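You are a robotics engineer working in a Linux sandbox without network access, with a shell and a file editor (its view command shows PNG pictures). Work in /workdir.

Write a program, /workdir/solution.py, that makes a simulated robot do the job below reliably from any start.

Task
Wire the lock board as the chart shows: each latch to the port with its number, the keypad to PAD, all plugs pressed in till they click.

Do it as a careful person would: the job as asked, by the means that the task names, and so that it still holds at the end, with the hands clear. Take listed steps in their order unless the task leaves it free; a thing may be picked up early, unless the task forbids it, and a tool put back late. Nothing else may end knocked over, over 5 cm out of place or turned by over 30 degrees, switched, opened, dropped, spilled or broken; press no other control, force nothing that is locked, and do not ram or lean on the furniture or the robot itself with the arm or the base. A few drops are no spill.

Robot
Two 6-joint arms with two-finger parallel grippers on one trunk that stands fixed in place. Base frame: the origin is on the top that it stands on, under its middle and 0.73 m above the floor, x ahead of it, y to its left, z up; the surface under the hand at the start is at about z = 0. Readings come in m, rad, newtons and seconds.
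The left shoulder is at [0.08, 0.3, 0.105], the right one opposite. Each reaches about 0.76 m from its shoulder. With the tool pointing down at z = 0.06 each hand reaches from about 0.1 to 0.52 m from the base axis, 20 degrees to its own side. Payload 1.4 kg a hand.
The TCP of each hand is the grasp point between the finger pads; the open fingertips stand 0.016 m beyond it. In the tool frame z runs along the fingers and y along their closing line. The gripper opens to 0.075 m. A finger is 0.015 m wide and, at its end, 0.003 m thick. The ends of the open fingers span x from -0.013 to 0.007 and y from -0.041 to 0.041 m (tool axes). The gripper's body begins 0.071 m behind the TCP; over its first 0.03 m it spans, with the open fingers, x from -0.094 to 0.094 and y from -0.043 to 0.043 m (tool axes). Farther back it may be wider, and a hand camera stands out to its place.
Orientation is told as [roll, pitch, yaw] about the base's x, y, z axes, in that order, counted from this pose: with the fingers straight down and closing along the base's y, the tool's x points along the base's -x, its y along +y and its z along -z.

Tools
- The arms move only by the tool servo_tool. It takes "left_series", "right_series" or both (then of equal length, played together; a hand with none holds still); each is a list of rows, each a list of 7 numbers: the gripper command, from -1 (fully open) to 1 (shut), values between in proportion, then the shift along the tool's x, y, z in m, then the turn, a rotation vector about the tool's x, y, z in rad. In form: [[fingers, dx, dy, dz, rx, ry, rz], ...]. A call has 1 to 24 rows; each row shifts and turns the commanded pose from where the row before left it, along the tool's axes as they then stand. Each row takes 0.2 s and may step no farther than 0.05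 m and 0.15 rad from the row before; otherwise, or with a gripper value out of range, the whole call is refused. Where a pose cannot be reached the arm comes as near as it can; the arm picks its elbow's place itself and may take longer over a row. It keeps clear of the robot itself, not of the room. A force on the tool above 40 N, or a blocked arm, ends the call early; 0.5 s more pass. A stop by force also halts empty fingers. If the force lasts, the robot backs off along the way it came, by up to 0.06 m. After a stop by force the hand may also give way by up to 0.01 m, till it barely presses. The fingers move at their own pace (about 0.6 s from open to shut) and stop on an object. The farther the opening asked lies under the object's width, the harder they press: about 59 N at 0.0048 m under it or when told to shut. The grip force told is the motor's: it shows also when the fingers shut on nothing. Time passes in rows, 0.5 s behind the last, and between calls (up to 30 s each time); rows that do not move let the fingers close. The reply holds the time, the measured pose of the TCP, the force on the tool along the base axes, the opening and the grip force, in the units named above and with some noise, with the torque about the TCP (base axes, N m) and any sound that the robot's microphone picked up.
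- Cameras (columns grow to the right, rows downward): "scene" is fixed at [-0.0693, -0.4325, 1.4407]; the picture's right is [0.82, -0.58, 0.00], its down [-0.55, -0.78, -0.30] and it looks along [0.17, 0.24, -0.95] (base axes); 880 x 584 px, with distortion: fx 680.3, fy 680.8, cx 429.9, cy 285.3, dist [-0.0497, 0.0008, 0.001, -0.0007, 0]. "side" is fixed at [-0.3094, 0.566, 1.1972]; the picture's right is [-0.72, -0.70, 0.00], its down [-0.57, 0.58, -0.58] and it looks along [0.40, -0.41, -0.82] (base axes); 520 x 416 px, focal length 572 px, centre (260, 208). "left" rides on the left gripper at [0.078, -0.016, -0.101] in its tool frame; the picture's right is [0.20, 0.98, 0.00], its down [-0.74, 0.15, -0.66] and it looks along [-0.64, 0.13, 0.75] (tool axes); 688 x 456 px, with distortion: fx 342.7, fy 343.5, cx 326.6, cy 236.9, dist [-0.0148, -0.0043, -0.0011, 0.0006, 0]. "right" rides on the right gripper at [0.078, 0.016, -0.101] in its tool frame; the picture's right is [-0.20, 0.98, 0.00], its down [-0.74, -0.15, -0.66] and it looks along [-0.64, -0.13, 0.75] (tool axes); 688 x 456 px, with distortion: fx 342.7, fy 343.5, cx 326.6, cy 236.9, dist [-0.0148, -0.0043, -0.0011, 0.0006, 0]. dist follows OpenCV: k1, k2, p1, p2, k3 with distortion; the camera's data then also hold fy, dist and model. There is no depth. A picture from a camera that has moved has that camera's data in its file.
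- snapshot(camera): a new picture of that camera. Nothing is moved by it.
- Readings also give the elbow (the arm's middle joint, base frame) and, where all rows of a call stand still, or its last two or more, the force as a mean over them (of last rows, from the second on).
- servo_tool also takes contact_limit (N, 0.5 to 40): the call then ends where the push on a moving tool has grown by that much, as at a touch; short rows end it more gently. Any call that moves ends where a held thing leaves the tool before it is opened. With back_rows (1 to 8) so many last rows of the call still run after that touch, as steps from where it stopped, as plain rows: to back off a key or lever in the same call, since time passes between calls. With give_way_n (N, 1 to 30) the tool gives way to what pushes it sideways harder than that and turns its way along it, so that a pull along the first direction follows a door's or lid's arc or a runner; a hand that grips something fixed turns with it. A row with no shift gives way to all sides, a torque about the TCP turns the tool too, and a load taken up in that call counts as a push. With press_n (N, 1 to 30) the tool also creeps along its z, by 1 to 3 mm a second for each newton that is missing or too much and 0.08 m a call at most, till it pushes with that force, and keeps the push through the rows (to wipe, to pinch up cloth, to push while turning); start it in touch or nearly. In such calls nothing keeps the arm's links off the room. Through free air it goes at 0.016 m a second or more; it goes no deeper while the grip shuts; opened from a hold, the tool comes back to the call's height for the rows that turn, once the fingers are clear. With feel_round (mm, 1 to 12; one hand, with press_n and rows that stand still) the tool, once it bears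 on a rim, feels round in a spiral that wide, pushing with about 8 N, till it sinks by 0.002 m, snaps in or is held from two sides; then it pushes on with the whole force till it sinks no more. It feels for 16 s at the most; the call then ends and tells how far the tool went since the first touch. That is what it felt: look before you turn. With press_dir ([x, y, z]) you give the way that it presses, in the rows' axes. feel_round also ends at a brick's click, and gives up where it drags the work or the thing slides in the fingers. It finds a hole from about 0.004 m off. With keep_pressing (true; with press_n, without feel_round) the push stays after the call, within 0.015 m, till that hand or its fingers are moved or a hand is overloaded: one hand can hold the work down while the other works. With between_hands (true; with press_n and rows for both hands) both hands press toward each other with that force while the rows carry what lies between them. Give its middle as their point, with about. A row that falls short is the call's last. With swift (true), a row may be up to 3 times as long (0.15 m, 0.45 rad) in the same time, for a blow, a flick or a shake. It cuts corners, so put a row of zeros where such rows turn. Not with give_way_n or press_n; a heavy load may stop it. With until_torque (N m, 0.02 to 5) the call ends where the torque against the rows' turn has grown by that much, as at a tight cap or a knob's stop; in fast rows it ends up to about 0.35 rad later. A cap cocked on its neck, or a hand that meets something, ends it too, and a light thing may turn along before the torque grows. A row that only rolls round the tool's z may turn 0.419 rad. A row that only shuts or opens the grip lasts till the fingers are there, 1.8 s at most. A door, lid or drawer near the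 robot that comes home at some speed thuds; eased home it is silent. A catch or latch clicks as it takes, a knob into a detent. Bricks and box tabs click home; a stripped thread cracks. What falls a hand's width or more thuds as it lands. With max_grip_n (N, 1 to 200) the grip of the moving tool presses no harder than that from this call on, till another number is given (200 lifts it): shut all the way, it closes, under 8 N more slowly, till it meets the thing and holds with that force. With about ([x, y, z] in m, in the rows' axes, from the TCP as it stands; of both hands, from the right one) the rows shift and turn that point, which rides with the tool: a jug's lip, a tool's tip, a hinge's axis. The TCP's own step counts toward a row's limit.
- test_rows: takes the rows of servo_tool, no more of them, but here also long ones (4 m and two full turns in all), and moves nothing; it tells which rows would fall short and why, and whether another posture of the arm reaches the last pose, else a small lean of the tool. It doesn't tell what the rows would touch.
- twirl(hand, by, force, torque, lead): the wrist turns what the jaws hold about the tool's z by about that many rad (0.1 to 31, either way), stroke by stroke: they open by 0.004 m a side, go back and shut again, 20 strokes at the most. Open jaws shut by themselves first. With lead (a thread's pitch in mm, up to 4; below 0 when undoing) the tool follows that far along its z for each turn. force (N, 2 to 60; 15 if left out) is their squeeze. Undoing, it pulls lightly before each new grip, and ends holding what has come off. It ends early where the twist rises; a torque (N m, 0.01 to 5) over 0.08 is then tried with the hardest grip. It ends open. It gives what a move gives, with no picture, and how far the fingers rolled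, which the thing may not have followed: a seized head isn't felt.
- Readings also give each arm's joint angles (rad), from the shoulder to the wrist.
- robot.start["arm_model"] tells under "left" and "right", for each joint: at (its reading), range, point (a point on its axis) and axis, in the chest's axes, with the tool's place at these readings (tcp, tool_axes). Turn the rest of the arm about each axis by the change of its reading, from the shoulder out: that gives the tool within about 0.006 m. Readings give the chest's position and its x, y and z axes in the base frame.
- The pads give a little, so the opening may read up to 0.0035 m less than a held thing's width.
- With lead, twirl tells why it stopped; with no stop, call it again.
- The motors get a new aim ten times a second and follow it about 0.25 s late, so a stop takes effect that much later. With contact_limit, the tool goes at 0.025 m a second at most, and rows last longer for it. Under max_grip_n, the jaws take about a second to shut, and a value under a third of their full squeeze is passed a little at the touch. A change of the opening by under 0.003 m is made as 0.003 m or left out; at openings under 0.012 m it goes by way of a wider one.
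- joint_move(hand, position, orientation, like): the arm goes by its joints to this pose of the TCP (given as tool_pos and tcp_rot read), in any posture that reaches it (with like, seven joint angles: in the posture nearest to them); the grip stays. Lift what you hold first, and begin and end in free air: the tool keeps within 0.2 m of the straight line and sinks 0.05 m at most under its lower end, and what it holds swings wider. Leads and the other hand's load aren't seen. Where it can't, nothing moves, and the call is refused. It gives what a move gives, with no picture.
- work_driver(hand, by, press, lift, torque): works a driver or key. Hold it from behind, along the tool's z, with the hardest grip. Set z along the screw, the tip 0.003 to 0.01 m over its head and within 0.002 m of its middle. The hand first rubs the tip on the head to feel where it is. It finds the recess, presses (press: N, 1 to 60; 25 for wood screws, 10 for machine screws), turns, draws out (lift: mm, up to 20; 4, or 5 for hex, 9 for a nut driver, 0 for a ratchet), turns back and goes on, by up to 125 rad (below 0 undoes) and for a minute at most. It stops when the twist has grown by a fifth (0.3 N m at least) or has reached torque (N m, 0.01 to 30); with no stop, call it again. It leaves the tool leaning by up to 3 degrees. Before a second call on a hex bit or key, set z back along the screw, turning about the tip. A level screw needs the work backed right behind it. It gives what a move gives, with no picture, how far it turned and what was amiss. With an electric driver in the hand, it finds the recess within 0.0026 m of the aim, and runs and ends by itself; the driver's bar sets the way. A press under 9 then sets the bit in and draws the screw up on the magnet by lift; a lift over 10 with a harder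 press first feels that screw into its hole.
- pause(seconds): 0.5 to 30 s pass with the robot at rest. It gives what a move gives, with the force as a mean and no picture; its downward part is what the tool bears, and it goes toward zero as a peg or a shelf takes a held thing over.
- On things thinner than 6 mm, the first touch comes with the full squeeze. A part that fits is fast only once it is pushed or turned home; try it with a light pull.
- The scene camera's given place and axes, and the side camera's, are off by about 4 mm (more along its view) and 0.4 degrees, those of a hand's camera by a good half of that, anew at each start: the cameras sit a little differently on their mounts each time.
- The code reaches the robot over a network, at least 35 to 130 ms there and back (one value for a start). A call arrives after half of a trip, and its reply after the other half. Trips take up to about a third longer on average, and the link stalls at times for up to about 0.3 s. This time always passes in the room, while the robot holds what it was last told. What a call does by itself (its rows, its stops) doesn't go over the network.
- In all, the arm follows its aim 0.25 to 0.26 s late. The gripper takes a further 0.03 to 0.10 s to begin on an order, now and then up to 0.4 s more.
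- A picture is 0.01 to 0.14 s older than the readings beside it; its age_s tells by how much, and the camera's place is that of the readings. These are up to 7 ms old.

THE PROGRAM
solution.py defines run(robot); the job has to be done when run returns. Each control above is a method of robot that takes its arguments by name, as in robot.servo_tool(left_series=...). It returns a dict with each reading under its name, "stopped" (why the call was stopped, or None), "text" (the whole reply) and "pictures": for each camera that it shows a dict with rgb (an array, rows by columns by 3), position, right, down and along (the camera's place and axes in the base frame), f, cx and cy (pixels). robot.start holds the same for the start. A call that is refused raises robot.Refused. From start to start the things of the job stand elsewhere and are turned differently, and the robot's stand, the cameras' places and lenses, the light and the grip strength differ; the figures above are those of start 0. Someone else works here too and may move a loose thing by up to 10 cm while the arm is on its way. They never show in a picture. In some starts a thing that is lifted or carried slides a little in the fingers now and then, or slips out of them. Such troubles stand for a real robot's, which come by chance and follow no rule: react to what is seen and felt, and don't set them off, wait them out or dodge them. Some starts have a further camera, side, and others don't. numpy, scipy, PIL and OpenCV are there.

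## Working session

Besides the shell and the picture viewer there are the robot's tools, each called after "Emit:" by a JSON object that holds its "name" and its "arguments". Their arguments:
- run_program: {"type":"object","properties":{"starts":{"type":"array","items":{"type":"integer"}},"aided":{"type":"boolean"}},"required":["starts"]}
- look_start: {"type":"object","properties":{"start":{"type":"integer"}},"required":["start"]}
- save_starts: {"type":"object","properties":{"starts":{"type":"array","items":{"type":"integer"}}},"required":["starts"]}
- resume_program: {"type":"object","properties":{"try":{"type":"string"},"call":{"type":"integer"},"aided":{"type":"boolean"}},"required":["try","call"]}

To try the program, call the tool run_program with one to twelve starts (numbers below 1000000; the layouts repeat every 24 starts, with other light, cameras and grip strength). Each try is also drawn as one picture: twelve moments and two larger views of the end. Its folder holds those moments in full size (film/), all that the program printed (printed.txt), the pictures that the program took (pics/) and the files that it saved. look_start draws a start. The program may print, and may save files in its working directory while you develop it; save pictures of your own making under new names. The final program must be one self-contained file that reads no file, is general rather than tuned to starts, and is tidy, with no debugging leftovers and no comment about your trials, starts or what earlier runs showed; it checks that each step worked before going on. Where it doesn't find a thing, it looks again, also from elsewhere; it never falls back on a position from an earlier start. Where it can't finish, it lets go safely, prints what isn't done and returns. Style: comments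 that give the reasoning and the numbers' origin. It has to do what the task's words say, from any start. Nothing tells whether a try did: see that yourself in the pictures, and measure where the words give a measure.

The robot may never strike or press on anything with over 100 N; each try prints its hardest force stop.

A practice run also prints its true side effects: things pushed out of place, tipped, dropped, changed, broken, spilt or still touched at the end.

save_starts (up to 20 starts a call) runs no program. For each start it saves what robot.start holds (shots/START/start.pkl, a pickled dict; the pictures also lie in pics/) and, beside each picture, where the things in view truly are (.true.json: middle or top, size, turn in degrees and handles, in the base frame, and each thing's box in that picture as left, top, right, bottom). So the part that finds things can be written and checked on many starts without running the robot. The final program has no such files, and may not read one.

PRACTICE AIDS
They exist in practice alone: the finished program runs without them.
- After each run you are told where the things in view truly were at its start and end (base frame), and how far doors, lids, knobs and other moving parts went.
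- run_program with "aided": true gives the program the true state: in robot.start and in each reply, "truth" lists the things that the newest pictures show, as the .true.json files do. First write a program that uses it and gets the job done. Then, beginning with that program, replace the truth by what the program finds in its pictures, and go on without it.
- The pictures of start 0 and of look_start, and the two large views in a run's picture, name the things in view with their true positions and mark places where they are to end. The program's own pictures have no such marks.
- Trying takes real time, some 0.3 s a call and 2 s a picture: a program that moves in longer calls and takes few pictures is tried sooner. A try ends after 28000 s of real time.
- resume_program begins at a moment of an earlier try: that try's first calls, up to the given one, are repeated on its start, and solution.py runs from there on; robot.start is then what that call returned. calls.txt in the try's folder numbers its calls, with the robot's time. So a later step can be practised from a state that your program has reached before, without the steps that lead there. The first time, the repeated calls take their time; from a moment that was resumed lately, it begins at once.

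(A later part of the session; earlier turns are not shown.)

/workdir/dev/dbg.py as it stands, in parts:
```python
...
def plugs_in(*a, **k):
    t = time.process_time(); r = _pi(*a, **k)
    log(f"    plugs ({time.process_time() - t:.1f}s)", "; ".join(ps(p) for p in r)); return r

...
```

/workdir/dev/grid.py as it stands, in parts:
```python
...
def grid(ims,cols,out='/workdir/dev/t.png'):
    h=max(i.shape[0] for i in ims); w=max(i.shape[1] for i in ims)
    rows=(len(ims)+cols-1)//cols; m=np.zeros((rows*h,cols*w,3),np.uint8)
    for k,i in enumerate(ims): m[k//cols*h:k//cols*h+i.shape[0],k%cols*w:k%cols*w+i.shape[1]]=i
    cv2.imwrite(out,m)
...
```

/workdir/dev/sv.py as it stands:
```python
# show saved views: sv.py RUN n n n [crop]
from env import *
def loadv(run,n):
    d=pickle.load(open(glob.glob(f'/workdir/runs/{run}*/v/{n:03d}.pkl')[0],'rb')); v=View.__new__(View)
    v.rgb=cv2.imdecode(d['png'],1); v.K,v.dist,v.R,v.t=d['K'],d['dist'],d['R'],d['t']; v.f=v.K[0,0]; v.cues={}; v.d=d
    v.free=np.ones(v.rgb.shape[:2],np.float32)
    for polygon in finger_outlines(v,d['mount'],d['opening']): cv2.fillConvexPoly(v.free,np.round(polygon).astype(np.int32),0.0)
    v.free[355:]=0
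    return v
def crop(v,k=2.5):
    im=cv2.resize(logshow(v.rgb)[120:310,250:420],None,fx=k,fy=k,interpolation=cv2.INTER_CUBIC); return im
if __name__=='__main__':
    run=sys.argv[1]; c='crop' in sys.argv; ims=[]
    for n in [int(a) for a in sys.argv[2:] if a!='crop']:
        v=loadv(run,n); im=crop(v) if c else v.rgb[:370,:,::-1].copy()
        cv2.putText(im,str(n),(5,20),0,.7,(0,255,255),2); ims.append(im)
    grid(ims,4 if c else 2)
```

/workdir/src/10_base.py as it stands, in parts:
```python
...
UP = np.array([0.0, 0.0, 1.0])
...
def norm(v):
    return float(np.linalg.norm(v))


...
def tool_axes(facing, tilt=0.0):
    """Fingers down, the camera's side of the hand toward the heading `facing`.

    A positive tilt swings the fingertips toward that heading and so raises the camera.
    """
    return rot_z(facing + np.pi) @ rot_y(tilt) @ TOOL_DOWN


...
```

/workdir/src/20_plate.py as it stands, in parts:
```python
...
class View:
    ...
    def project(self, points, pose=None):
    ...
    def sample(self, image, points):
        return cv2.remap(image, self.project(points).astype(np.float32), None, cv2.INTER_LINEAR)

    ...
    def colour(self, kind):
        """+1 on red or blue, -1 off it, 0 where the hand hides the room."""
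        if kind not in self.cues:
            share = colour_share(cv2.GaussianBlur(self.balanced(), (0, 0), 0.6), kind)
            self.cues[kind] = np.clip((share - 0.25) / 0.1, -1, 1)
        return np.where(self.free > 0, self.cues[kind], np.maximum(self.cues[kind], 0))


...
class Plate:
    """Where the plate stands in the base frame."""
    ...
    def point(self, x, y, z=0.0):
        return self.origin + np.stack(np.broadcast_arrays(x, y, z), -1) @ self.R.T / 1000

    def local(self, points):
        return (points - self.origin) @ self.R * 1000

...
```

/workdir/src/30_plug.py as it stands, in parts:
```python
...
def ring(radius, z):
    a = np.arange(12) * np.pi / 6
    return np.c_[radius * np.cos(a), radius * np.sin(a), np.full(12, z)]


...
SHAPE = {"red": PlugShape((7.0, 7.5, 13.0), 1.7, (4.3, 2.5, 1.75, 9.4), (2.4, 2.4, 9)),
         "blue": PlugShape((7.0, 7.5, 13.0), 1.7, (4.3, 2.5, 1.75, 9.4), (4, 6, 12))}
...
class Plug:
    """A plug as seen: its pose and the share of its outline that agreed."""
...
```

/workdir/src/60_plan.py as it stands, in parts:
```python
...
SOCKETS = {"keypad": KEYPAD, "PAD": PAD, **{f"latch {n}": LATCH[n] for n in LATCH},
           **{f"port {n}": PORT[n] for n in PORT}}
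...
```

```bash
cd /workdir; cut -c1-210 runs/024_start20/log.txt | sed 's/ w *[0-9]*\]/]/; s/  */ /g'
```

```text
[ 3 5.1] plate [394.3 -45.8 18. ] 0.0 chart (np.float64(-270.0), np.float64(180.0)) spots 113 mounts [array([ 79.1, -14.5, -101.9]), array([ 79.2, 16.3, -102.1])]
[ 3 5.1] === CONNECT blue keypad None
[ 5 9.1] v1 right [ -24.9 -106.7 174.8] f91 t32 r-2 marks 17 d[-12.3 -3.6 0.1]
[ 7 12.8] v2 right [ -45. -419. 155.7] f150 t-15 r0 marks 0 d[0. 0. 0.]
[ 7 12.8] plugs (0.1s) b[ -49.1 -485.4 6.3] hd-152 tl90 y0.0 q0.92; b[ -27.1 -526.9 7.3] hd-152 tl90 y0.0 q0.90
[ 9 14.1] v3 right [ 29.8 -400.2 155.8] f150 t-15 r-0 marks 0 d[0. 0. 0.]
[ 9 14.1] plugs (0.1s) b[ -25. -524. 6.] hd-151 tl89 y0.0 q0.93; b[ -47.4 -483.1 4. ] hd-152 tl89 y0.0 q0.93
[ 9 14.1] best of 2: 11.6 b[ -47.4 -483.1 4. ] hd-152 tl89 y0.0 q0.93 right [ -42.7 -480.6 13.5] f-152 t14 r1
[ 11 19.5] v4 right [ -32.5 -475.2 68.9] f-152 t14 r1 marks 0 d[0. 0. 0.]
[ 11 19.5] track b[ -53. -485.3 3.4] hd-151 tl90 y0.0 q0.92 
[ 11 19.5] grasp 6.6 [ -48.2 -482.7 12.8] f-151 t15 r0 (x2.9 y0.0 z10.5 a75)
[ 13 21.4] v5 right [ -44.5 -480.6 28. ] f-151 t15 r0 marks 0 d[0. 0. 0.]
[ 13 21.4] track b[ -53.8 -485. 4.7] hd-152 tl90 y0.0 q0.87 
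[ 13 21.4] grasp 6.6 [ -49. -482.3 14. ] f-152 t15 r-1 (x2.9 y0.0 z10.5 a75)
[ 17 24.9] v6 right [ -37.1 -473.5 63.7] f-152 t15 r-0 marks 0 d[0. 0. 0.]
[ 17 24.9] held (x3.2 y-0.0 z12.2 a72) q0.90 guess (x2.9 y0.0 z10.5 a75) open 13.9/52.9 tip [ -64.6 -488.3 51.4] mid [ -42.6 -476.6 52.8] 
[ 17 24.9] cp
[ 17 24.9] TURN (x3.2 y-0.0 z12.2 a72) -> 15 at [-112. -132. 18.] way [ 0. -1. 0.] tilts [-19.8 -10. ]
[ 19 28.9] v7 right [-108.6 -103.3 66.3] f-90 t-19 r0 marks 19 d[2.5 1.4 0.3]
[ 19 28.9] held (x3.6 y-0.0 z11.7 a72) q0.88 guess (x3.2 y-0.0 z12.2 a72) open 13.9/53.2 tip [-108.7 -122.8 39. ] mid [-108.6 -102.9 54. ] 
[ 22 33.1] bear [ 0. -2.5 0. ] aim [-112. -137.7 17.7] got [-112.9 -137.2 15.9] F [-2. 0.4 -2.8] rot [ 0.7 0.5 -0.2]
[ 23 33.1] v8 right [-112.3 -113.5 42.3] f-90 t-18 r0 marks 21 d[ 0.3 3.4 -0.4]
[ 23 33.1] held (x2.4 y-0.1 z13.6 a62) q0.94 guess (x2.7 y-0.0 z13.8 a63) open 15.0/5.4 tip [-112.5 -128.9 10.6] mid [-112.4 -111.6 28.6] 
[ 24 35.4] bear [ 0. -3.6 0. ] aim [-112. -138.8 15.8] got [-112.5 -137.6 14.7] F [-1.3 1.7 -2. ] rot [0.5 0.2 0. ]
[ 25 35.4] v9 right [-112.1 -120.8 45.9] f-90 t-15 r0 marks 21 d[0.4 0. 0.2]
[ 25 35.4] held (x-0.0 y-0.1 z15.8 a44) q0.91 guess (x0.9 y-0.1 z15.3 a53) open 15.0/4.8 tip [-112.1 -128.5 8.7] mid [-112. -116.6 30.7] 
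[ 26 37.1] bear [ 0. -3.7 0. ] aim [-112. -140. 11.5] got [-112.6 -138.4 9.5] F [-2.8 -0.1 -1. ] rot [ 0.3 0.6 -0.1]
[ 27 37.1] v10 right [-111.5 -128.2 46.7] f-90 t-12 r0 marks 21 d[0.7 0.4 0.5]
[ 27 37.1] held (x-3.4 y0.0 z16.3 a28) q0.84 guess (x-2.1 y-0.1 z16.8 a35) open 15.0/4.8 tip [-111.8 -127.9 7.4] mid [-111.6 -121.4 31.5] 
[ 28 38.9] bear [ 0. -4. 0.] aim [-112. -136.7 8.4] got [-114.2 -140.9 8.5] F [-1.4 1.6 -1. ] rot [-0.6 0.5 -0.1]
[ 29 38.9] v11 right [-114.3 -138.7 47.3] f-90 t-9 r1 marks 20 d[-0.5 0.4 -0.5]
[ 29 38.9] held (x-6.2 y0.2 z15.1 a11) q0.77 guess (x-5.1 y0.0 z16.4 a21) open 15.0/5.0 tip [-114.9 -130.8 8.5] mid [-114.6 -130.1 33.4] 
[ 31 41.5] INSERT keypad (x-6.2 y0.2 z15.1 a11) facing 270
[ 33 42.5] v12 right [-150.5 -109.1 84.9] f-90 t-10 r0 marks 26 d[-0.2 -2.7 -0.4]
[ 33 42.5] held (x-7.9 y0.2 z16.6 a8) q0.93 guess (x-6.2 y0.2 z15.1 a11) open 13.9/53.1 tip [-150.7 -97.3 45.1] mid [-150.6 -98.3 70. ] 
[ 34 43.8] over [-1.3 0.3 4.9]
[ 35 45.0] bear [-0. -0. -3.5] aim [-151. -97. 15.] got [-152.9 -98.3 17.3] F [ 0.9 1.4 10. ] rot [-0.4 0.6 -0.1]
[ 36 45.0] v13 right [-152.6 -106.3 57.9] f-90 t-8 r1 marks 21 d[-0.3 1.8 0.2]
[ 36 45.0] held (x-8.0 y0.1 z17.0 a9) q0.89 guess (x-7.9 y0.2 z16.6 a8) open 13.9/53.0 tip [-153.2 -96.8 17.1] mid [-152.9 -96.1 42.1] 
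[ 36 45.0] GAUGED (x-7.3 y0.2 z16.0 a9) tip [-153.3 -97.6 18. ]
[ 38 47.0] v14 right [-162.4 -107.8 61.2] f-91 t-9 r-0 marks 24 d[ 0.7 -1.3 -0.8]
[ 41 49.7] over [ 0.5 -0.1 2.6]
[ 42 50.9] bear [-0. -0. -3.5] aim [-165. -97. 15.] got [-164.8 -97.5 15.1] F [3. 1.9 4.1] rot [-0.2 0. -0.2]
[ 43 52.3] !! servo_tool heard snap stopped None
[ 43 52.3] bear [ -0. -0. -18.] aim [-165. -97. 9.] got [-166.6 -97.9 3.7] F [-1.1 -0.1 17. ] rot [-0.4 0.7 0.2]
[ 46 56.1] === CONNECT blue PAD keypad
[ 48 58.9] v15 right [-182.7 -52. 129.7] f-30 t15 r0 marks 14 d[-1.5 -0.8 -1.8]
[ 48 58.9] plugs (0.0s) 
[ 50 62.9] v16 right [-208.3 -117.8 168.2] f-120 t-15 r-0 marks 31 d[-1.5 -0.3 0.9]
[ 50 62.9] plugs (0.1s) b[ -34.8 -228.2 12.6] hd109 tl110 y0.2 q0.89
[ 50 62.9] best of 1: 11.0 b[ -34.8 -228.2 12.6] hd109 tl110 y0.2 q0.89 right [ -32.2 -236.2 19.5] f109 t35 r1
[ 52 69.8] v17 right [ -19.5 -264.4 64.5] f108 t35 r1 marks 5 d[ 1.6 1.1 -0. ]
[ 52 69.8] plugs (0.1s) b[ -34.2 -228.4 13.3] hd-75 tl75 y0.9 q0.87
[ 52 69.8] track b[ -34.2 -228.4 13.3] hd-75 tl75 y0.9 q0.87 
[ 52 69.8] grasp 9.2 [ -35.2 -222.1 22.9] f106 t-10 r-5 (x-4.6 y0.0 z10.5 a-65 n)
[ 55 73.5] v18 right [ -34.5 -211.8 78.3] f106 t-9 r-5 marks 6 d[-0.8 0.1 1.2]
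[ 55 73.5] track b[ -34.8 -221.8 20.3] hd-77 tl67 y0.9 q0.86 
[ 55 73.5] grasp 8.9 [ -34.7 -215.4 29.7] f91 t-12 r-2 (x-4.3 y0.0 z10.5 a-55 n)
[ 57 75.4] v19 right [ -34. -210.6 46.7] f92 t-12 r-2 marks 6 d[0.1 1.3 0.3]
[ 57 75.4] track b[ -34.1 -227.1 13.4] hd-76 tl71 y0.3 q0.82 
[ 57 75.4] grasp 8.8 [ -32.3 -220.7 22.7] f96 t-9 r-15 (x-4.6 y0.0 z10.5 a-65)
[ 59 76.8] v20 right [ -26.7 -217.7 39.4] f96 t-9 r-15 marks 6 d[ 1.3 0.2 -0. ]
[ 59 76.8] plugs (0.1s) b[ -34.5 -228.5 11.8] hd104 tl107 y0.3 q0.60
[ 59 76.8] track b[ -34.3 -228.2 12.1] hd-77 tl72 y0.3 q0.66 
[ 59 76.8] grasp 8.5 [ -32.6 -221.7 21.4] f94 t-10 r-13 (x-4.6 y0.0 z10.5 a-65)
[ 62 80.4] RECOVER <run_path>.Setback: the fingers hold no plug by its body
[ 64 83.0] === CONNECT blue PAD keypad
[ 66 85.3] v21 right [-159.4 -110. 175.6] f90 t30 r1 marks 25 d[-1.1 -0.6 -0.7]
[ 66 85.3] plugs (0.0s) 
[ 68 87.7] v22 right [-168.8 -43.7 132.6] f120 t0 r-1 marks 27 d[ 0.5 -0.6 -0. ]
[ 68 87.7] plugs (0.1s) b[ -34.8 -238.1 10.4] hd-74 tl94 y1.0 q0.87
[ 68 87.7] best of 1: 11.1 b[ -34.8 -238.1 10.4] hd-74 tl94 y1.0 q0.87 right [ -37.3 -229.3 17.4] f106 t-29 r0
[ 70 91.9] v23 right [ -44.5 -201.2 65.6] f106 t-29 r-0 marks 5 d[-1. 1.6 0.7]
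[ 70 91.9] track b[ -32.3 -244. 6.9] hd-72 tl92 y0.3 q0.86 
[ 70 91.9] grasp 8.7 [ -34.9 -235.4 14.1] f108 t-27 r-1 (x-4.6 y0.0 z10.5 a-65)
[ 72 94.2] v24 right [ -36.9 -229.6 29.7] f107 t-28 r-1 marks 3 d[0.3 0.2 0.3]
[ 72 94.2] track b[ -32.3 -243.3 7.3] hd-72 tl91 y0.2 q0.88 
[ 72 94.2] grasp 8.9 [ -34.8 -236.3 16.1] f108 t-16 r2 (x-4.9 y0.0 z10.5 a-75)
[ 77 98.8] v25 right [ -43.1 -224. 68. ] f108 t-16 r1 marks 3 d[-0.2 -0.5 -0. ]
[ 77 98.8] held (x-6.6 y0.1 z13.0 a-76) q0.88 guess (x-4.9 y0.0 z10.5 a-75) open 14.3/53.2 tip [ -32. -257.1 57.8] mid [ -39.8 -233.3 57.3] 
[ 77 98.8] cp
[ 77 98.8] TURN (x-6.6 y0.1 z13.0 a-76) -> 15 at [ -35.5 -202. 18. ] way [0. 1. 0.] tilts [ 23.6 -20. ]
[ 80 105.7] v26 right [ -35.8 -230.5 67.6] f-90 t23 r-0 marks 14 d[ 0.2 0.7 -1.1]
[ 80 105.7] held (x-7.2 y0.0 z13.7 a-76) q0.85 guess (x-6.6 y0.1 z13.0 a-76) open 13.9/52.8 tip [ -35.7 -209.4 37.1] mid [ -35.8 -229.3 52.2] 
[ 83 110.3] bear [0. 2.5 0. ] aim [ -35.5 -196.1 18.7] got [ -33.7 -197. 17.7] F [-0.1 -1.1 -1.5] rot [-0.7 -0.2 0.1]
[ 84 110.3] v27 right [ -34.1 -222.8 44.9] f-90 t16 r-0 marks 11 d[-0.4 -1. -0.4]
[ 84 110.3] held (x-5.7 y-0.1 z14.9 a-61) q0.53 guess (x-6.0 y0.0 z16.1 a-67) open 15.0/4.8 tip [ -34. -203.8 11.3] mid [ -34. -221.5 29. ] 
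[ 84 110.3] held (x-3.9 y0.1 z17.0 a-84) q0.31 guess (x-6.0 y0.0 z16.1 a-67) open 15.0/4.8 tip [ -34.2 -200.7 17.9] mid [ -34.2 -223.8 27.4] 
[ 85 112.0] bear [0. 3. 0.] aim [ -35.5 -195.4 17.3] got [ -34.8 -193. 17. ] F [-0.5 -0.3 -1. ] rot [-0.3 -0.1 0.4]
[ 86 112.0] v28 right [ -35.1 -215.6 47.8] f-89 t8 r-0 marks 10 d[-0.3 0.8 0.2]
[ 86 112.0] held (x-3.0 y-0.2 z15.0 a-42) q0.55 guess (x-4.0 y-0.1 z16.8 a-52) open 15.0/4.0 tip [ -35. -201.2 11.6] mid [ -34.9 -214.9 32.5] 
[ 86 112.0] held (x-2.2 y-0.1 z14.0 a-41) q0.55 guess (x-4.0 y-0.1 z16.8 a-52) open 15.0/4.0 tip [ -35.1 -202. 12.5] mid [ -35. -215.5 33.6] 
[ 87 113.8] bear [0. 2.8 0. ] aim [ -35.5 -195.1 14.5] got [ -34.9 -194.7 13.8] F [ 5. 0.9 -0.2] rot [-0.5 -0.3 0.2]
[ 88 113.8] v29 right [ -35.5 -214.9 46.2] f-90 t-1 r-0 marks 10 d[-0.5 -0.9 -0.1]
[ 88 113.8] held (x0.3 y-0.3 z15.9 a-21) q0.78 guess (x-0.3 y-0.1 z15.0 a-32) open 15.0/4.4 tip [ -35.2 -205.5 7.1] mid [ -35.2 -214.9 30.3] 
[ 89 115.4] bear [0. 2.6 0. ] aim [ -35.5 -193.9 11.5] got [ -35.4 -194.5 11.2] F [ 3.5 -0.3 0.8] rot [-0.6 -0. 0.3]
[ 90 115.4] v30 right [ -35.8 -210.4 48.2] f-90 t-11 r-0 marks 12 d[-0.2 -0.1 0. ]
[ 90 115.4] held (x3.8 y-0.4 z16.1 a-2) q0.81 guess (x2.7 y-0.3 z16.0 a-12) open 15.0/3.8 tip [ -35.4 -205.6 7.3] mid [ -35.4 -211.2 31.7] 
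[ 91 117.2] bear [0. 2.6 0. ] aim [ -35.5 -193.8 9. ] got [ -34.7 -195.7 9. ] F [ 1.5 -0.4 -0.9] rot [-0.7 -0.1 0. ]
[ 92 117.2] v31 right [ -35.3 -206.7 48.8] f-90 t-19 r-0 marks 15 d[-0.1 -0.1 0.1]
[ 92 117.2] held (x7.8 y-0.1 z15.1 a10) q0.84 guess (x6.1 y-0.4 z15.2 a6) open 15.0/4.6 tip [ -35.2 -205.4 7.3] mid [ -35.2 -209.2 32. ] 
[ 94 119.7] INSERT PAD (x7.8 y-0.1 z15.1 a10) facing 270
[ 96 121.7] v32 right [-68.7 3.3 88.3] f-89 t-10 r0 marks 17 d[ 0.3 -0.8 -0.5]
[ 96 121.7] held (x7.8 y-0.1 z15.3 a11) q0.81 guess (x7.8 y-0.1 z15.1 a10) open 13.9/53.6 tip [-68.8 -1.8 46.8] mid [-68.6 -1.6 71.8] 
[ 97 123.1] over [0.9 0.6 4.8]
[ 98 124.3] bear [-0. -0. -3.5] aim [-68. 0. 15.] got [-68.6 -1.3 16.8] F [1.7 2.6 8.6] rot [-0.2 0.4 -0.3]
[ 99 124.3] v33 right [-68.4 4. 58.5] f-90 t-10 r0 marks 16 d[0.1 0.3 0.2]
[ 99 124.3] held (x7.7 y-0.1 z15.2 a11) q0.86 guess (x7.8 y-0.1 z15.3 a11) open 13.9/52.6 tip [-68.4 -1.3 17.1] mid [-68.4 -1. 42.1] 
[ 99 124.3] GAUGED (x8.3 y0.0 z14.2 a11) tip [-68.6 -2.1 18. ]
[ 101 126.2] v34 right [-81. 5.6 60.1] f-90 t-10 r1 marks 15 d[ 0.5 -1.1 -1.3]
[ 103 128.1] over [-0.4 -0.2 4.8]
[ 104 129.3] bear [-0. -0. -3.5] aim [-82. 0. 15.] got [-82.3 -0.6 13.4] F [2.2 1. 5.1] rot [-0.4 0.3 0.1]
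[ 105 130.7] !! servo_tool heard snap stopped None
[ 105 130.7] bear [ -0. -0. -18.] aim [-82. 0. 9.] got [-83. -1. 2.9] F [ 2.2 2.4 15.4] rot [-0. 0.3 -0. ]
[ 108 134.1] === CONNECT red latch 2 None
[ 110 137.2] v35 right [ -33.3 -245.3 169.8] f-60 t29 r-1 marks 6 d[-1. 1.7 0.1]
[ 110 137.2] plugs (0.5s) r[ 92.4 -294.5 7.2] hd-13 tl90 y0.0 q0.93; r[ -72.9 -282.3 7.1] hd80 tl90 y0.0 q0.93; r[-202.2 -285.8 7.5] hd90 tl90 y0.0 q0.93; r[-154.1 -285.8 7.9] hd90 tl90 
[ 112 139.5] v36 right [-126.7 -263.4 122.1] f-60 t15 r1 marks 19 d[-0.6 1. -0.4]
[ 112 139.5] plugs (0.4s) r[ -72.1 -281.6 4.7] hd79 tl91 y0.0 q0.91; r[-155.3 -285.2 4.4] hd91 tl90 y0.0 q0.91; r[-202.1 -285.6 7.2] hd90 tl90 y0.0 q0.90; r[-119.9 -273.3 5.4] hd80 tl90 y
[ 112 139.5] best of 6: 8.2 r[ -72.1 -281.6 4.7] hd79 tl91 y0.0 q0.91 right [ -73.6 -288.8 12.4] f79 t36 r1
[ 115 157.0] v37 right [ -78.9 -322. 57.4] f79 t35 r2 marks 0 d[0. 0. 0.]
[ 115 157.0] track r[ -73.6 -281.6 5.7] hd80 tl91 y0.0 q0.91 TRUE[ -60.1 -282.7 5.3] hd80 tl90
[ 115 157.0] grasp 6.0 [ -74.7 -288.8 13.4] f80 t36 r-1 (x1.5 y0.0 z10.5 a55)
[ 117 158.7] v38 right [ -75.6 -300.1 27.4] f80 t35 r-0 marks 3 d[ 0.4 -1.2 -0.8]
[ 117 158.7] track r[ -73. -281.8 5.5] hd80 tl91 y0.1 q0.89 TRUE[ -60.4 -282.8 5.1] hd80 tl90
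[ 117 158.7] grasp 6.5 [ -73.5 -287.4 14.8] f80 t16 r-3 (x2.9 y0.0 z10.5 a75)
[ 119 160.3] v39 right [ -74.9 -291.3 32.2] f81 t16 r-4 marks 0 d[0. 0. 0.]
[ 119 160.3] track r[ -73.7 -281.5 6. ] hd80 tl91 y0.1 q0.88 TRUE[ -60.4 -282.8 5.1] hd80 tl90
[ 119 160.3] grasp 6.4 [ -73.9 -287.1 15.3] f80 t16 r-4 (x2.9 y0.0 z10.5 a75)
[ 123 163.8] v40 right [ -74.3 -301.8 66.9] f80 t16 r-4 marks 0 d[0. 0. 0.]
[ 123 163.8] held (x2.3 y-0.1 z11.5 a76) q0.91 guess (x2.9 y0.0 z10.5 a75) open 13.9/52.6 tip [ -70.4 -274.7 57.1] mid [ -74.2 -296.4 56.5] TRUE[ -61.4 -295.8 56.1] hd80 tl90
[ 123 163.8] cp
[ 123 163.8] TURN (x2.3 y-0.1 z11.5 a76) -> 25 at [ 88. -180. 18.] way [-1. 0. 0.] tilts [-23.9 -20. ]
[ 125 168.6] v41 right [ 112.6 -179.2 66.8] f-180 t-24 r0 marks 0 d[0. 0. 0.]
[ 125 168.6] held (x2.4 y-0.1 z11.5 a74) q0.86 guess (x2.3 y-0.1 z11.5 a76) open 13.9/53.0 tip [ 98.4 -179.2 40.9] mid [ 115.1 -179.2 55.3] TRUE[ 126.6 -181.8 55.1] hd-181 tl50
[ 128 173.3] bear [-2.5 0. 0. ] aim [ 81.5 -180. 16.1] got [ 83.5 -179.6 9.1] F [ 4.5 0.2 -2.2] rot [-0.1 -0.2 -0.1]
[ 129 173.3] v42 right [ 98.4 -179.5 34.5] f180 t-23 r-0 marks 0 d[0. 0. 0.]
[ 129 173.3] held (x0.4 y-0.0 z13.6 a58) q0.78 guess (x1.6 y-0.1 z13.4 a65) open 15.0/4.4 tip [ 90.4 -179.5 4. ] mid [ 103.3 -179.5 21.8] TRUE[ 114.6 -182.8 21.1] hd-180 tl39
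[ 130 174.9] bear [-2.9 0. 0. ] aim [ 80.2 -180. 14.6] got [ 83.2 -179.9 10.5] F [ 0.5 -0.6 -1.6] rot [-0. -0.3 -0.1]
[ 131 174.9] v43 right [ 91.8 -179.9 40.8] f180 t-22 r-0 marks 0 d[0. 0. 0.]
[ 131 174.9] held (x-2.0 y-0.1 z15.5 a44) q0.91 guess (x-1.1 y-0.0 z15.0 a49) open 15.0/4.9 tip [ 91. -180.1 6.8] mid [ 99.4 -180.1 27.1] TRUE[ 110.6 -182.8 27.1] hd-180 tl24
[ 132 177.0] bear [-3.5 0. 0. ] aim [ 79.4 -180. 12.1] got [ 82.2 -179.4 8.6] F [6.3 0.1 0.5] rot [ 0.1 -0.5 0.1]
[ 133 177.0] v44 right [ 83.9 -181.2 43.6] f-179 t-21 r0 marks 3 d[ 0.4 -1.8 1. ]
[ 133 177.0] held (x-4.4 y0.2 z15.8 a31) q0.79 guess (x-4.1 y-0.1 z16.2 a35) open 15.0/4.0 tip [ 89.8 -180.7 8.7] mid [ 93.6 -180.8 30.4] TRUE[ 106.6 -181.9 28.1] hd-181 tl12
[ 135 179.4] INSERT latch 2 (x-4.4 y0.2 z15.8 a31) facing 135
[ 137 181.5] v45 right [ 46.7 -147.5 82.3] f134 t-31 r0 marks 4 d[-0.2 -0.6 0.2]
[ 137 181.5] held (x-5.3 y0.0 z16.5 a32) q0.82 guess (x-4.4 y0.2 z15.8 a31) open 13.9/53.0 tip [ 55.6 -156.3 48.8] mid [ 55.9 -156.7 70.8] TRUE[ 67.6 -156.8 70. ] hd-226 tl2
[ 138 182.9] over [0.6 0.4 1.9]
[ 139 184.1] bear [-0. -0. -3.5] aim [ 55.6 -156.4 15. ] got [ 54.9 -156.2 17.5] F [2.3 1.4 6.2] rot [-0.4 -0. 0.1]
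[ 140 184.1] v46 right [ 45.8 -147.1 50.7] f135 t-32 r-0 marks 3 d[ 0.3 -0.5 -0. ]
[ 140 184.1] held (x-5.2 y0.0 z16.3 a32) q0.87 guess (x-5.3 y0.0 z16.5 a32) open 13.9/53.1 tip [ 54.9 -156.4 17.6] mid [ 55. -156.4 39.6] TRUE[ 66.6 -156.8 39. ] hd-226 tl1
[ 140 184.1] GAUGED (x-4.5 y0.2 z15.4 a32) tip [ 54.2 -155.6 18. ]
[ 142 185.7] v47 right [ 51. -142. 54.4] f135 t-32 r-0 marks 4 d[-0.2 0.2 -0.3]
[ 145 188.3] over [-3.1 -1.6 2.1]
[ 146 189.5] bear [-0. -0. -3.5] aim [ 62. -150. 15.] got [ 57.9 -151.2 17.1] F [ 3.1 2.4 10.3] rot [-0.4 0.8 0.3]
[ 147 189.5] v48 right [ 49.7 -142.9 50.7] f135 t-32 r-1 marks 4 d[ 0. -0.3 0.9]
[ 147 189.5] held (x-5.1 y0.1 z16.2 a32) q0.92 guess (x-4.5 y0.2 z15.4 a32) open 13.9/52.9 tip [ 58.8 -152.4 17.7] mid [ 58.8 -152. 39.7] TRUE[ 70.6 -152.8 39. ] hd-225 tl1
[ 147 189.5] GAUGED (x-4.6 y0.2 z15.5 a32) tip [ 58.3 -151.8 18. ]
[ 149 190.9] v49 right [ 52.6 -139.6 51.2] f135 t-31 r0 marks 3 d[-0.5 1.6 -1.1]
[ 152 193.6] over [-1.4 -0.8 4.2]
[ 153 194.9] bear [-0. -0. -3.5] aim [ 62. -150. 15.] got [ 61.2 -148.7 14.3] F [-4.7 -2.4 2.6] rot [-0.2 -0. 0.2]
[ 154 196.3] !! servo_tool heard snap stopped None
[ 154 196.3] bear [ -0. -0. -18.] aim [ 62. -150. 9.] got [ 59.3 -149.6 3.9] F [-4.1 -1.5 18. ] rot [-0.2 0.9 0.2]
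[ 157 199.9] === CONNECT stop
[ 157 199.9] END seated ['keypad', 'PAD', 'latch 2']
```

```bash
cd /workdir; cut -c1-210 runs/024_start7/log.txt | sed 's/ w *[0-9]*\]/]/; s/  */ /g' | head -75
```

```text
[ 3 5.6] plate [402.8 256.5 18. ] 0.0 chart (np.float64(-220.0), np.float64(230.0)) spots 251 mounts [array([ 80.8, -18.6, -107.4]), array([ 79.1, 14.7, -100. ])]
[ 3 5.6] === CONNECT blue keypad None
[ 5 10.3] v1 right [-108.9 -171.3 167.3] f-119 t-30 r-2 marks 27 d[-3.8 0.9 -6.5]
[ 7 13.6] v2 right [ -92.9 -496.6 158.8] f180 t-15 r-0 marks 0 d[0. 0. 0.]
[ 7 13.6] plugs (0.2s) b[ -81.9 -533.8 4.9] hd179 tl90 y0.0 q0.86; b[ -82.8 -485.9 6.5] hd179 tl90 y0.0 q0.76
[ 7 13.6] best of 2: 11.7 b[ -82.8 -485.9 6.5] hd179 tl90 y0.0 q0.76 right [ -78.9 -485.9 16.7] f179 t5 r-0
[ 9 16.0] v3 right [ -77.1 -487.6 71.9] f180 t6 r-0 marks 0 d[0. 0. 0.]
[ 9 16.0] track b[ -82.7 -484.3 1.5] hd180 tl90 y0.0 q0.93 
[ 9 16.0] grasp 7.0 [ -78.8 -484.2 11.7] f180 t5 r-1 (x3.0 y0.0 z10.5 a85)
[ 11 17.8] v4 right [ -77.1 -482.7 30. ] f180 t5 r-1 marks 0 d[0. 0. 0.]
[ 11 17.8] track b[ -82.6 -482.4 1. ] hd-180 tl90 y0.0 q0.89 
[ 11 17.8] grasp 7.0 [ -78.7 -482. 11.2] f-180 t5 r-2 (x3.0 y0.0 z10.5 a85)
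[ 15 21.1] v5 right [ -74.7 -480.5 63.1] f-180 t5 r-3 marks 0 d[0. 0. 0.]
[ 15 21.1] held (x1.9 y0.1 z11.8 a83) q0.94 guess (x3.0 y0.0 z10.5 a85) open 14.0/56.7 tip [-102.7 -481.1 50.8] mid [ -77.7 -480.9 51.5] 
[ 15 21.1] cp
[ 15 21.1] TURN (x1.9 y0.1 z11.8 a83) -> 25 at [-112. -132. 18.] way [ 0. -1. 0.] tilts [-30.9 -20. ]
[ 17 26.2] v6 right [-108. -110.7 65.8] f-90 t-30 r0 marks 22 d[ 2.2 -0.5 -0.5]
[ 17 26.2] held (x1.8 y0.1 z12.1 a82) q0.85 guess (x1.9 y0.1 z11.8 a83) open 14.0/57.1 tip [-108.3 -125.8 39. ] mid [-108.1 -106.1 54.4] 
[ 22 32.3] bear [ 0. -2.5 0. ] aim [-112. -137.7 16.9] got [-110.2 -139.7 14.1] F [-2.6 -0.1 -2.1] rot [ 0.2 0.1 -0.1]
[ 23 32.3] v7 right [-111.8 -121.3 40.5] f-90 t-28 r0 marks 20 d[-1.8 2.1 0.4]
[ 23 32.3] held (x-0.5 y-0.1 z14.3 a62) q0.92 guess (x1.1 y0.1 z14.0 a73) open 14.8/5.0 tip [-111.9 -128.1 7.3] mid [-111.8 -114.1 28. ] 
[ 24 34.1] bear [ 0. -2.3 0. ] aim [-112. -139.1 12.8] got [-112. -137.4 13.2] F [-2.6 -4.1 -2.4] rot [0.7 0.5 0.2]
[ 25 34.1] v8 right [-111.7 -128.5 46.3] f-90 t-24 r1 marks 21 d[ 0.1 -0. 0.4]
[ 25 34.1] held (x-2.5 y-0.0 z15.6 a44) q0.93 guess (x-2.0 y-0.1 z15.6 a53) open 14.8/4.8 tip [-112. -128. 9.6] mid [-111.8 -119.8 33.2] 
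[ 26 36.0] bear [ 0. -2.4 0. ] aim [-112. -139.9 9.1] got [-111.6 -133.8 9.8] F [-4.9 -5.1 -2.4] rot [1.6 0.1 0.4]
[ 27 36.0] v9 right [-111.6 -131.9 46.8] f-90 t-22 r0 marks 25 d[-0.1 0.7 0.2]
[ 27 36.0] held (x-4.4 y0.0 z16.7 a33) q0.88 guess (x-4.5 y-0.0 z16.2 a35) open 14.8/5.3 tip [-111.7 -126.6 8.4] mid [-111.7 -121.6 32.9] 
[ 28 37.8] bear [ 0. -3.4 0. ] aim [-112. -133.6 7.9] got [-111.9 -134. 6.5] F [-4.9 -4.9 -0.6] rot [ 0.1 0.2 -0.3]
[ 29 37.8] v10 right [-111.8 -138.2 45.1] f-90 t-20 r0 marks 19 d[-0.1 0. 0.1]
[ 29 37.8] held (x-6.6 y0.0 z16.4 a23) q0.89 guess (x-5.5 y0.0 z16.8 a29) open 14.8/5.0 tip [-112. -127.6 6.9] mid [-111.9 -126.3 31.9] 
[ 31 40.5] INSERT keypad (x-6.6 y0.0 z16.4 a23) facing 270
[ 33 41.5] v11 right [-155.6 -111. 76.5] f-90 t-22 r-0 marks 24 d[-0.3 -1.5 -2.2]
[ 33 41.5] held (x-6.8 y0.1 z16.5 a22) q0.91 guess (x-6.6 y0.0 z16.4 a23) open 14.0/57.0 tip [-155.6 -98.7 38.6] mid [-155.6 -98.6 63.6] 
[ 34 42.9] over [-1.6 0.4 7.7]
[ 35 44.1] bear [-0. -0. -3.5] aim [-151. -97. 15.] got [-153.9 -99.7 16.5] F [0.8 2.8 9.2] rot [-0.5 0.4 0. ]
[ 36 44.1] v12 right [-153.5 -111.6 56.1] f-90 t-21 r0 marks 21 d[0.1 0.2 1.7]
[ 36 44.1] held (x-6.8 y0.1 z16.5 a21) q0.90 guess (x-6.8 y0.1 z16.5 a22) open 14.0/56.7 tip [-153.8 -99.3 18.2] mid [-153.7 -99.3 43.2] 
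[ 36 44.1] GAUGED (x-6.9 y0.1 z16.8 a21) tip [-153.8 -99. 18. ]
[ 38 45.7] v13 right [-156.9 -112. 56.4] f-91 t-21 r-0 marks 22 d[ 2.1 -1.2 -1.9]
[ 41 48.6] over [-0.9 -0.7 4.9]
[ 42 49.8] bear [-0. -0. -3.5] aim [-165. -97. 15.] got [-165.2 -99.2 16.7] F [0.5 0.5 7.3] rot [-0.4 0.4 0.1]
[ 43 49.8] v14 right [-166.5 -110.7 56.4] f-90 t-21 r0 marks 22 d[-1.6 0.8 1.6]
[ 43 49.8] held (x-6.8 y0.1 z16.6 a21) q0.88 guess (x-6.9 y0.1 z16.8 a21) open 14.0/56.9 tip [-166.8 -98.6 18.4] mid [-166.7 -98.4 43.4] 
[ 43 49.8] GAUGED (x-7.1 y0.0 z17.1 a21) tip [-166.8 -98. 18. ]
[ 45 51.2] v15 right [-164.5 -111.8 56.6] f-90 t-21 r0 marks 23 d[-0.8 0.2 -1.3]
[ 48 54.1] over [-0.6 -0.1 4.7]
[ 49 55.4] bear [-0. -0. -3.5] aim [-165. -97. 15.] got [-164.6 -100.2 16.7] F [-3.5 -4.6 3.5] rot [-0.5 0.1 -0.1]
[ 51 57.0] v16 right [-164.8 -114.9 73.7] f-90 t-20 r0 marks 25 d[-0.6 0.1 -1.4]
[ 51 57.0] held (x-6.7 y0.1 z16.5 a22) q0.92 guess (x-7.1 y0.0 z17.1 a21) open 14.0/57.0 tip [-164.9 -103.5 35.6] mid [-164.8 -102.9 60.6] 
[ 52 58.4] over [ 2.6 -2.1 2.1]
[ 53 59.6] bear [-0. -0. -3.5] aim [-179. -97. 15.] got [-177.3 -99.6 17.6] F [3. 3.4 5.8] rot [-0. -0.1 -0.2]
[ 54 59.6] v17 right [-174.2 -113.2 56.3] f-90 t-22 r0 marks 21 d[ 3.1 -1.2 0.8]
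[ 54 59.6] held (x-6.7 y0.1 z16.5 a22) q0.89 guess (x-6.7 y0.1 z16.5 a22) open 14.0/57.1 tip [-174.2 -101. 18.5] mid [-174.2 -100.9 43.5] 
[ 54 59.6] GAUGED (x-7.2 y-0.0 z17.2 a22) tip [-174.1 -100.3 18. ]
[ 56 61.3] v18 right [-168.4 -111.7 60.5] f-90 t-21 r0 marks 20 d[-2.5 0.8 0.1]
[ 59 64.2] over [ 1.6 -1.9 3.3]
[ 60 65.5] bear [-0. -0. -3.5] aim [-165. -97. 15.] got [-165. -95.3 15.4] F [1.9 3.7 3.5] rot [0.3 0.2 0.3]
[ 61 66.9] !! servo_tool heard snap stopped None
[ 61 66.9] bear [ -0. -0. -18.] aim [-165. -97. 9.] got [-165.6 -96.7 2.3] F [-0.1 1.8 19.5] rot [-0. 0.1 0.3]
[ 64 70.6] === CONNECT blue PAD keypad
[ 66 72.1] v19 right [-176.8 -207.8 179.3] f-90 t-31 r-1 marks 35 d[-1.9 1.3 3.1]
[ 66 72.1] plugs (0.1s) 
[ 68 74.3] v20 right [-251.2 -184.2 168.2] f-120 t-30 r-0 marks 28 d[-1.3 -0.1 -1.6]
[ 68 74.3] plugs (0.1s) b[ -59.5 -204.5 9.1] hd-83 tl90 y0.0 q0.61
[ 68 74.3] best of 1: inf
[ 70 78.5] v21 right [-229.9 -93.4 106.5] f-150 t-30 r-0 marks 27 d[ 0.2 -0.8 -3.1]
[ 70 78.5] plugs (0.3s) b[ -60.9 -205.1 10.1] hd111 tl96 y0.1 q0.56; b[-34.2 -46.5 16.3] hd-23 tl62 y0.0 q0.44
[ 73 87.6] v22 left [-98.8 42.4 160.3] f-179 t-16 r-2 marks 26 d[-5.3 1.3 -0.2]
[ 75 92.4] v23 left [-97.8 42.6 168.6] f-60 t30 r0 marks 25 d[-0.6 0.4 -1.1]
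[ 75 92.4] plugs (0.0s) 
[ 78 101.7] v24 right [-214.6 -108.7 140.9] f-59 t-30 r0 marks 0 d[0. 0. 0.]
[ 78 101.7] plugs (0.0s) 
[ 80 105.0] v25 right [-239.1 -196.6 133.2] f0 t0 r1 marks 4 d[ 1.2 -1.4 -1.1]
[ 80 105.0] plugs (0.0s) 
[ 82 107.1] v26 right [-128.1 -197. 175.6] f0 t30 r-1 marks 28 d[-2.9 1.8 -0.9]
```

```bash
cd /workdir/dev && python3 sv.py 024_start7 19 20 21 26 && cp t.png t1.png && python3 sv.py 024_start20 16 17 18 19 20 22
```

```text
(no output)
```

View /workdir/dev/t1.png

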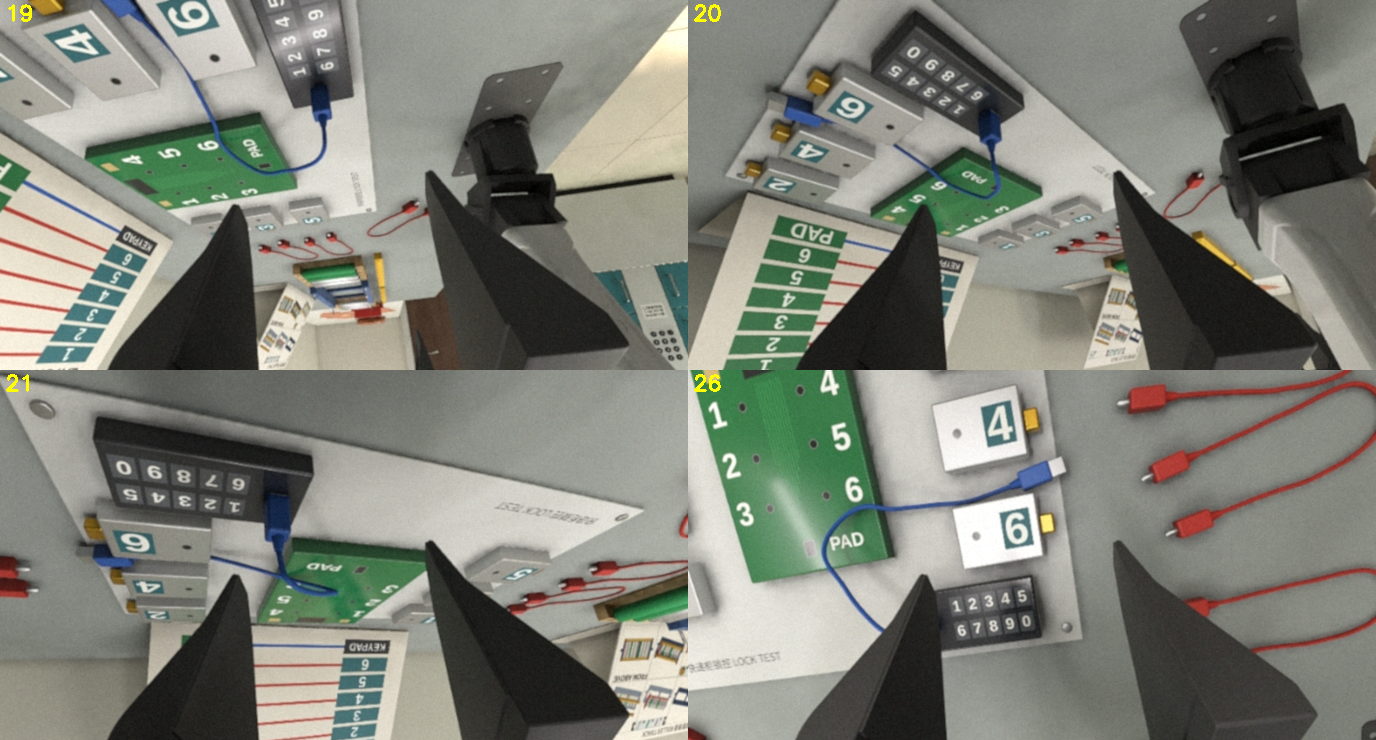

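View /workdir/dev/t.png

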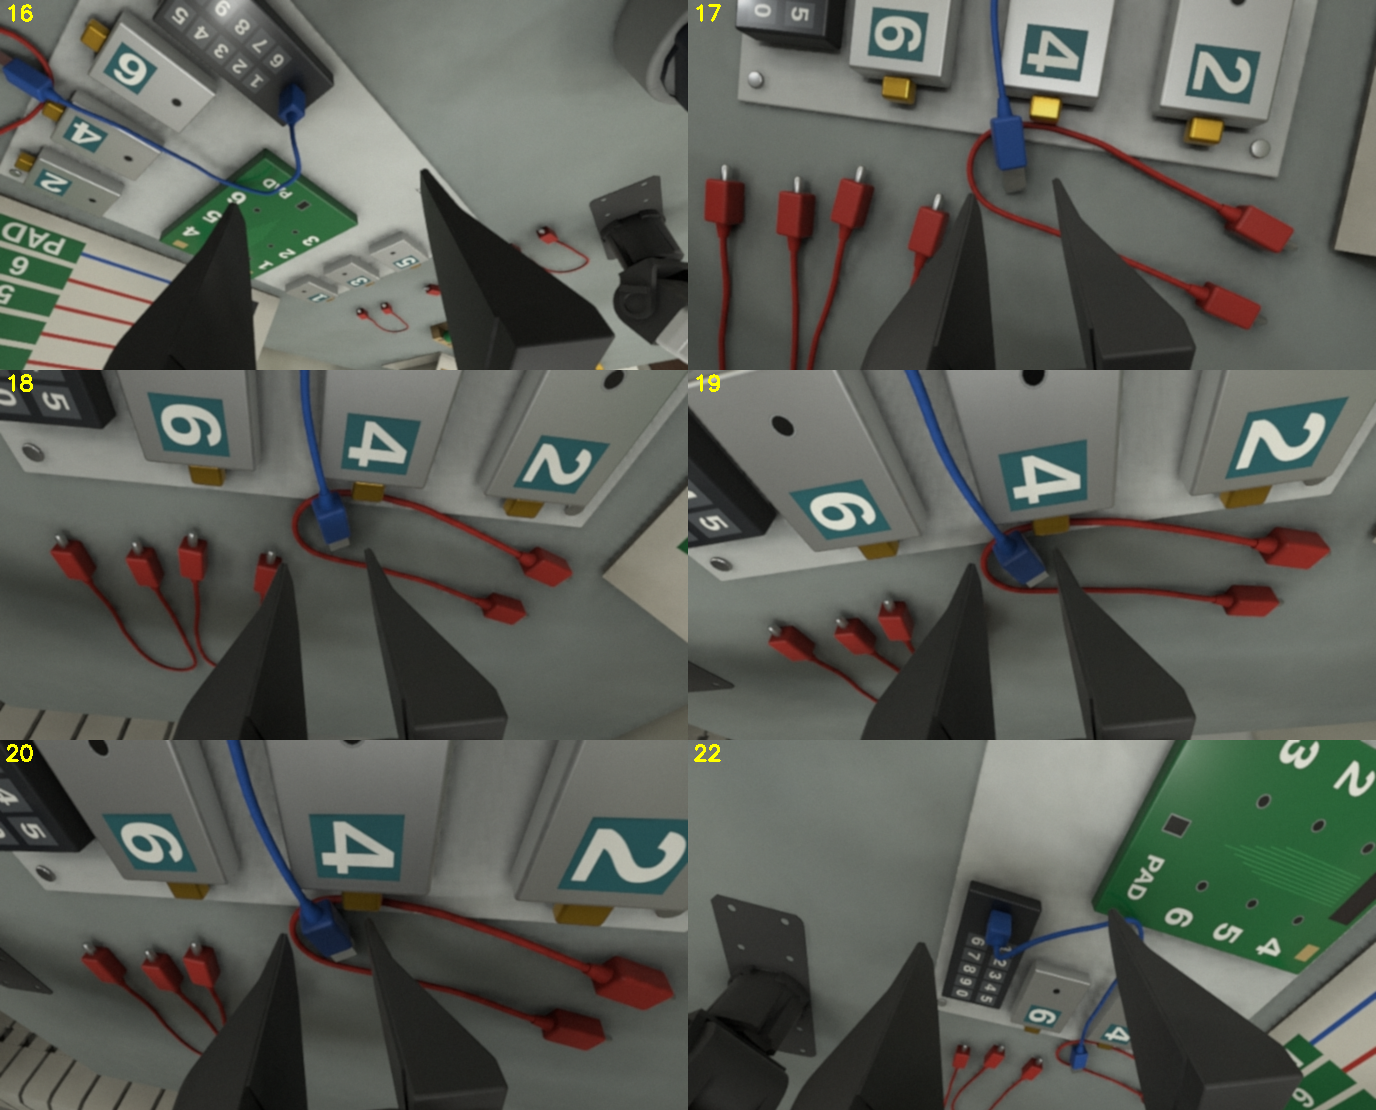

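```bash
cd /workdir && cat > src/33_cord.py <<'EOF'
# ---------------------------------------------------------------------------
# Cords in pictures
# ---------------------------------------------------------------------------

CORD_STEP = 0.006
CORD_STEPS = range(36, 48)          # a cord measures 0.25 m from sleeve to sleeve


def cord_end(plug):
    return plug.place + SHAPE[plug.kind].sleeve[:, 2].min() * plug.nose


def cord_misfit(view, kind):
    """For each pixel, what speaks against a cord there: 0 on its colour, 3 well off it, 0.6 if hidden."""
    key = "cord", kind
    if key not in view.cues:
        off = cv2.distanceTransform((view.colour(kind) <= 0).astype(np.uint8), cv2.DIST_L2, 5)
        misfit = np.minimum(cv2.GaussianBlur(off, (0, 0), 0.8) ** 2 / 4, 3)
        view.cues[key] = np.where(cv2.erode(view.free, np.ones((5, 5))) > 0, misfit, 0.6).astype(np.float32) - 0.6
    return view.cues[key]


def trace_cord(views, plug, ends):
    """Follow the cord from `plug` through space by a beam search over its bends.

    Gives the likeliest of the plugs `ends` (or None), the cord's points and its misfit a step.
    """
    bends = np.vstack([np.zeros((1, 2))] + [ring(size, 0)[::skip, :2] for size, skip in ((0.13, 2), (0.3, 1), (0.5, 2))])
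    paths, ways, costs = cord_end(plug)[None, None], -plug.nose[None], np.zeros(1)
    best = np.inf, None, None
    for step in range(1, CORD_STEPS.stop):
        across = np.cross(ways, np.eye(3)[np.abs(ways).argmin(1)])
        across /= np.linalg.norm(across, axis=1, keepdims=True)
        ways = ways[:, None] + bends @ np.stack([across, np.cross(ways, across)], 1)
        ways /= np.linalg.norm(ways, axis=2, keepdims=True)
        points = paths[:, -1:] + CORD_STEP * ways
        costs = costs[:, None] + (bends ** 2).sum(1) / 0.1 + (np.minimum(points[..., 2] + 0.002, 0) / 0.003) ** 2
        costs += sum(view.sample(cord_misfit(view, plug.kind), points) + 0.6 for view in views) * 2 / len(views)
        # Of paths that end alike only the best is kept, so that the beam stays broad.
        order = np.argsort(costs, axis=None)[:12000]
        cells = np.round(np.dstack([points / 0.003, ways / 0.4]).reshape(-1, 6)[order]) @ 997.0 ** np.arange(-1, 5)
        i, j = np.unravel_index(order[np.sort(np.unique(cells, return_index=True)[1])[:1500]], costs.shape)
        paths, ways, costs = np.hstack([paths[i], points[i, j, None]]), ways[i, j], costs[i, j]
        for end in ends if step in CORD_STEPS else ():
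            total = (costs + ((paths[:, -1] - cord_end(end)) ** 2).sum(1) / 0.004 ** 2 + 10 * (1 - ways @ end.nose)) / step
            best = min(best, (total.min(), end, paths[total.argmin()]), key=first)
    if best[0] > costs[0] / step + 0.8:
        best = costs[0] / step, None, paths[0, :np.mean(CORD_STEPS, dtype=int)]
    return best[1], best[2], best[0]
EOF
cd dev && cat > k1.py <<'EOF'
from sv import *
def seated(v,socket,kind):
    pl=Plate(*v.d['plate'][0][:2],v.d['plate'][1])
    return Plug(kind,(tool_axes(0),pl.point(*SOCKETS[socket])+0.013*UP),1), pl
def test(run,ns,socket,kind,show=True):
    vs=[loadv(run,n) for n in ns]; a,pl=seated(vs[0],socket,kind)
    ends=[p for v in vs for p in plugs_in(v,kind) if p.quality>0.5 and norm(p.place-a.place)>0.02]
    t=time.time(); end,path,cost=trace_cord(vs,a,ends)
    L=lambda p:np.round(pl.local(p)+[0,0,18])
    print(run,ns,'ends',len(ends),'->',None if end is None else L(end.place),'steps',len(path)-1,'cost %.2f'%cost,'last',L(path[-1]),'zmax %.0f'%(path[:,2].max()*1000),'%.1fs'%(time.time()-t))
    ims=[]
    for v,n in zip(vs,ns):
        im=v.rgb[:370,:,::-1].copy()
        for p in v.project(path): cv2.circle(im,(int(p[0]*8),int(p[1]*8)),10,(0,255,255),-1,cv2.LINE_AA,3)
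        cv2.putText(im,str(n),(5,20),0,.7,(0,255,255),2); ims.append(im)
    return ims
if __name__=='__main__':
    ims=test('024_start7',[19,20],'keypad','blue')
    test('024_start7',[20,21],'keypad','blue');test('024_start7',[19,26],'keypad','blue');test('024_start7',[20],'keypad','blue');test('024_start7',[19,20,21,26],'keypad','blue')
    ims+=test('024_start20',[16,22],'keypad','blue'); test('024_start20',[15,16],'keypad','blue'); test('024_start20',[21,22],'keypad','blue')
    grid(ims,2)
    for run,ns in (('024_start20',[35,36]),):
        vs=[loadv(run,n) for n in ns]; ps=plugs_in(vs[1],'red'); pl=Plate(*vs[0].d['plate'][0][:2],0)
        for a in ps:
            end,path,cost=trace_cord(vs,a,[p for p in ps if p is not a]); print(np.round(pl.local(a.place)),None if end is None else np.round(pl.local(end.place)),len(path)-1,round(cost,2))
EOF
python3 k1.py
```

```text
024_start7 [19, 20] ends 2 -> None steps 40 cost 1.23 last [-74.  56.  -3.] zmax 77 0.2s
024_start7 [20, 21] ends 2 -> None steps 40 cost 1.05 last [ -80. -115.   22.] zmax 71 0.3s
024_start7 [19, 26] ends 2 -> [ -60. -205.   10.] steps 47 cost 0.64 last [ -66. -174.   11.] zmax 73 0.2s
024_start7 [20] ends 1 -> None steps 40 cost 0.08 last [-293. -244.  180.] zmax 180 0.2s
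024_start7 [19, 20, 21, 26] ends 4 -> [ -60. -205.   10.] steps 47 cost 1.37 last [ -67. -171.   12.] zmax 73 0.3s
024_start20 [16, 22] ends 2 -> [ -35. -238.   10.] steps 46 cost 0.57 last [ -39. -216.   13.] zmax 71 0.2s
024_start20 [15, 16] ends 1 -> None steps 40 cost 0.58 last [ -33. -143.    3.] zmax 74 0.2s
024_start20 [21, 22] ends 1 -> [ -35. -238.   10.] steps 47 cost 0.74 last [ -44. -207.    8.] zmax 70 0.2s
[ -72. -282.  -13.] None 40 0.63
[-155. -285.  -14.] None 40 0.83
[-202. -286.  -11.] None 40 0.48
[-120. -273.  -13.] None 40 0.8
[  97. -253.  -10.] None 40 0.22
```

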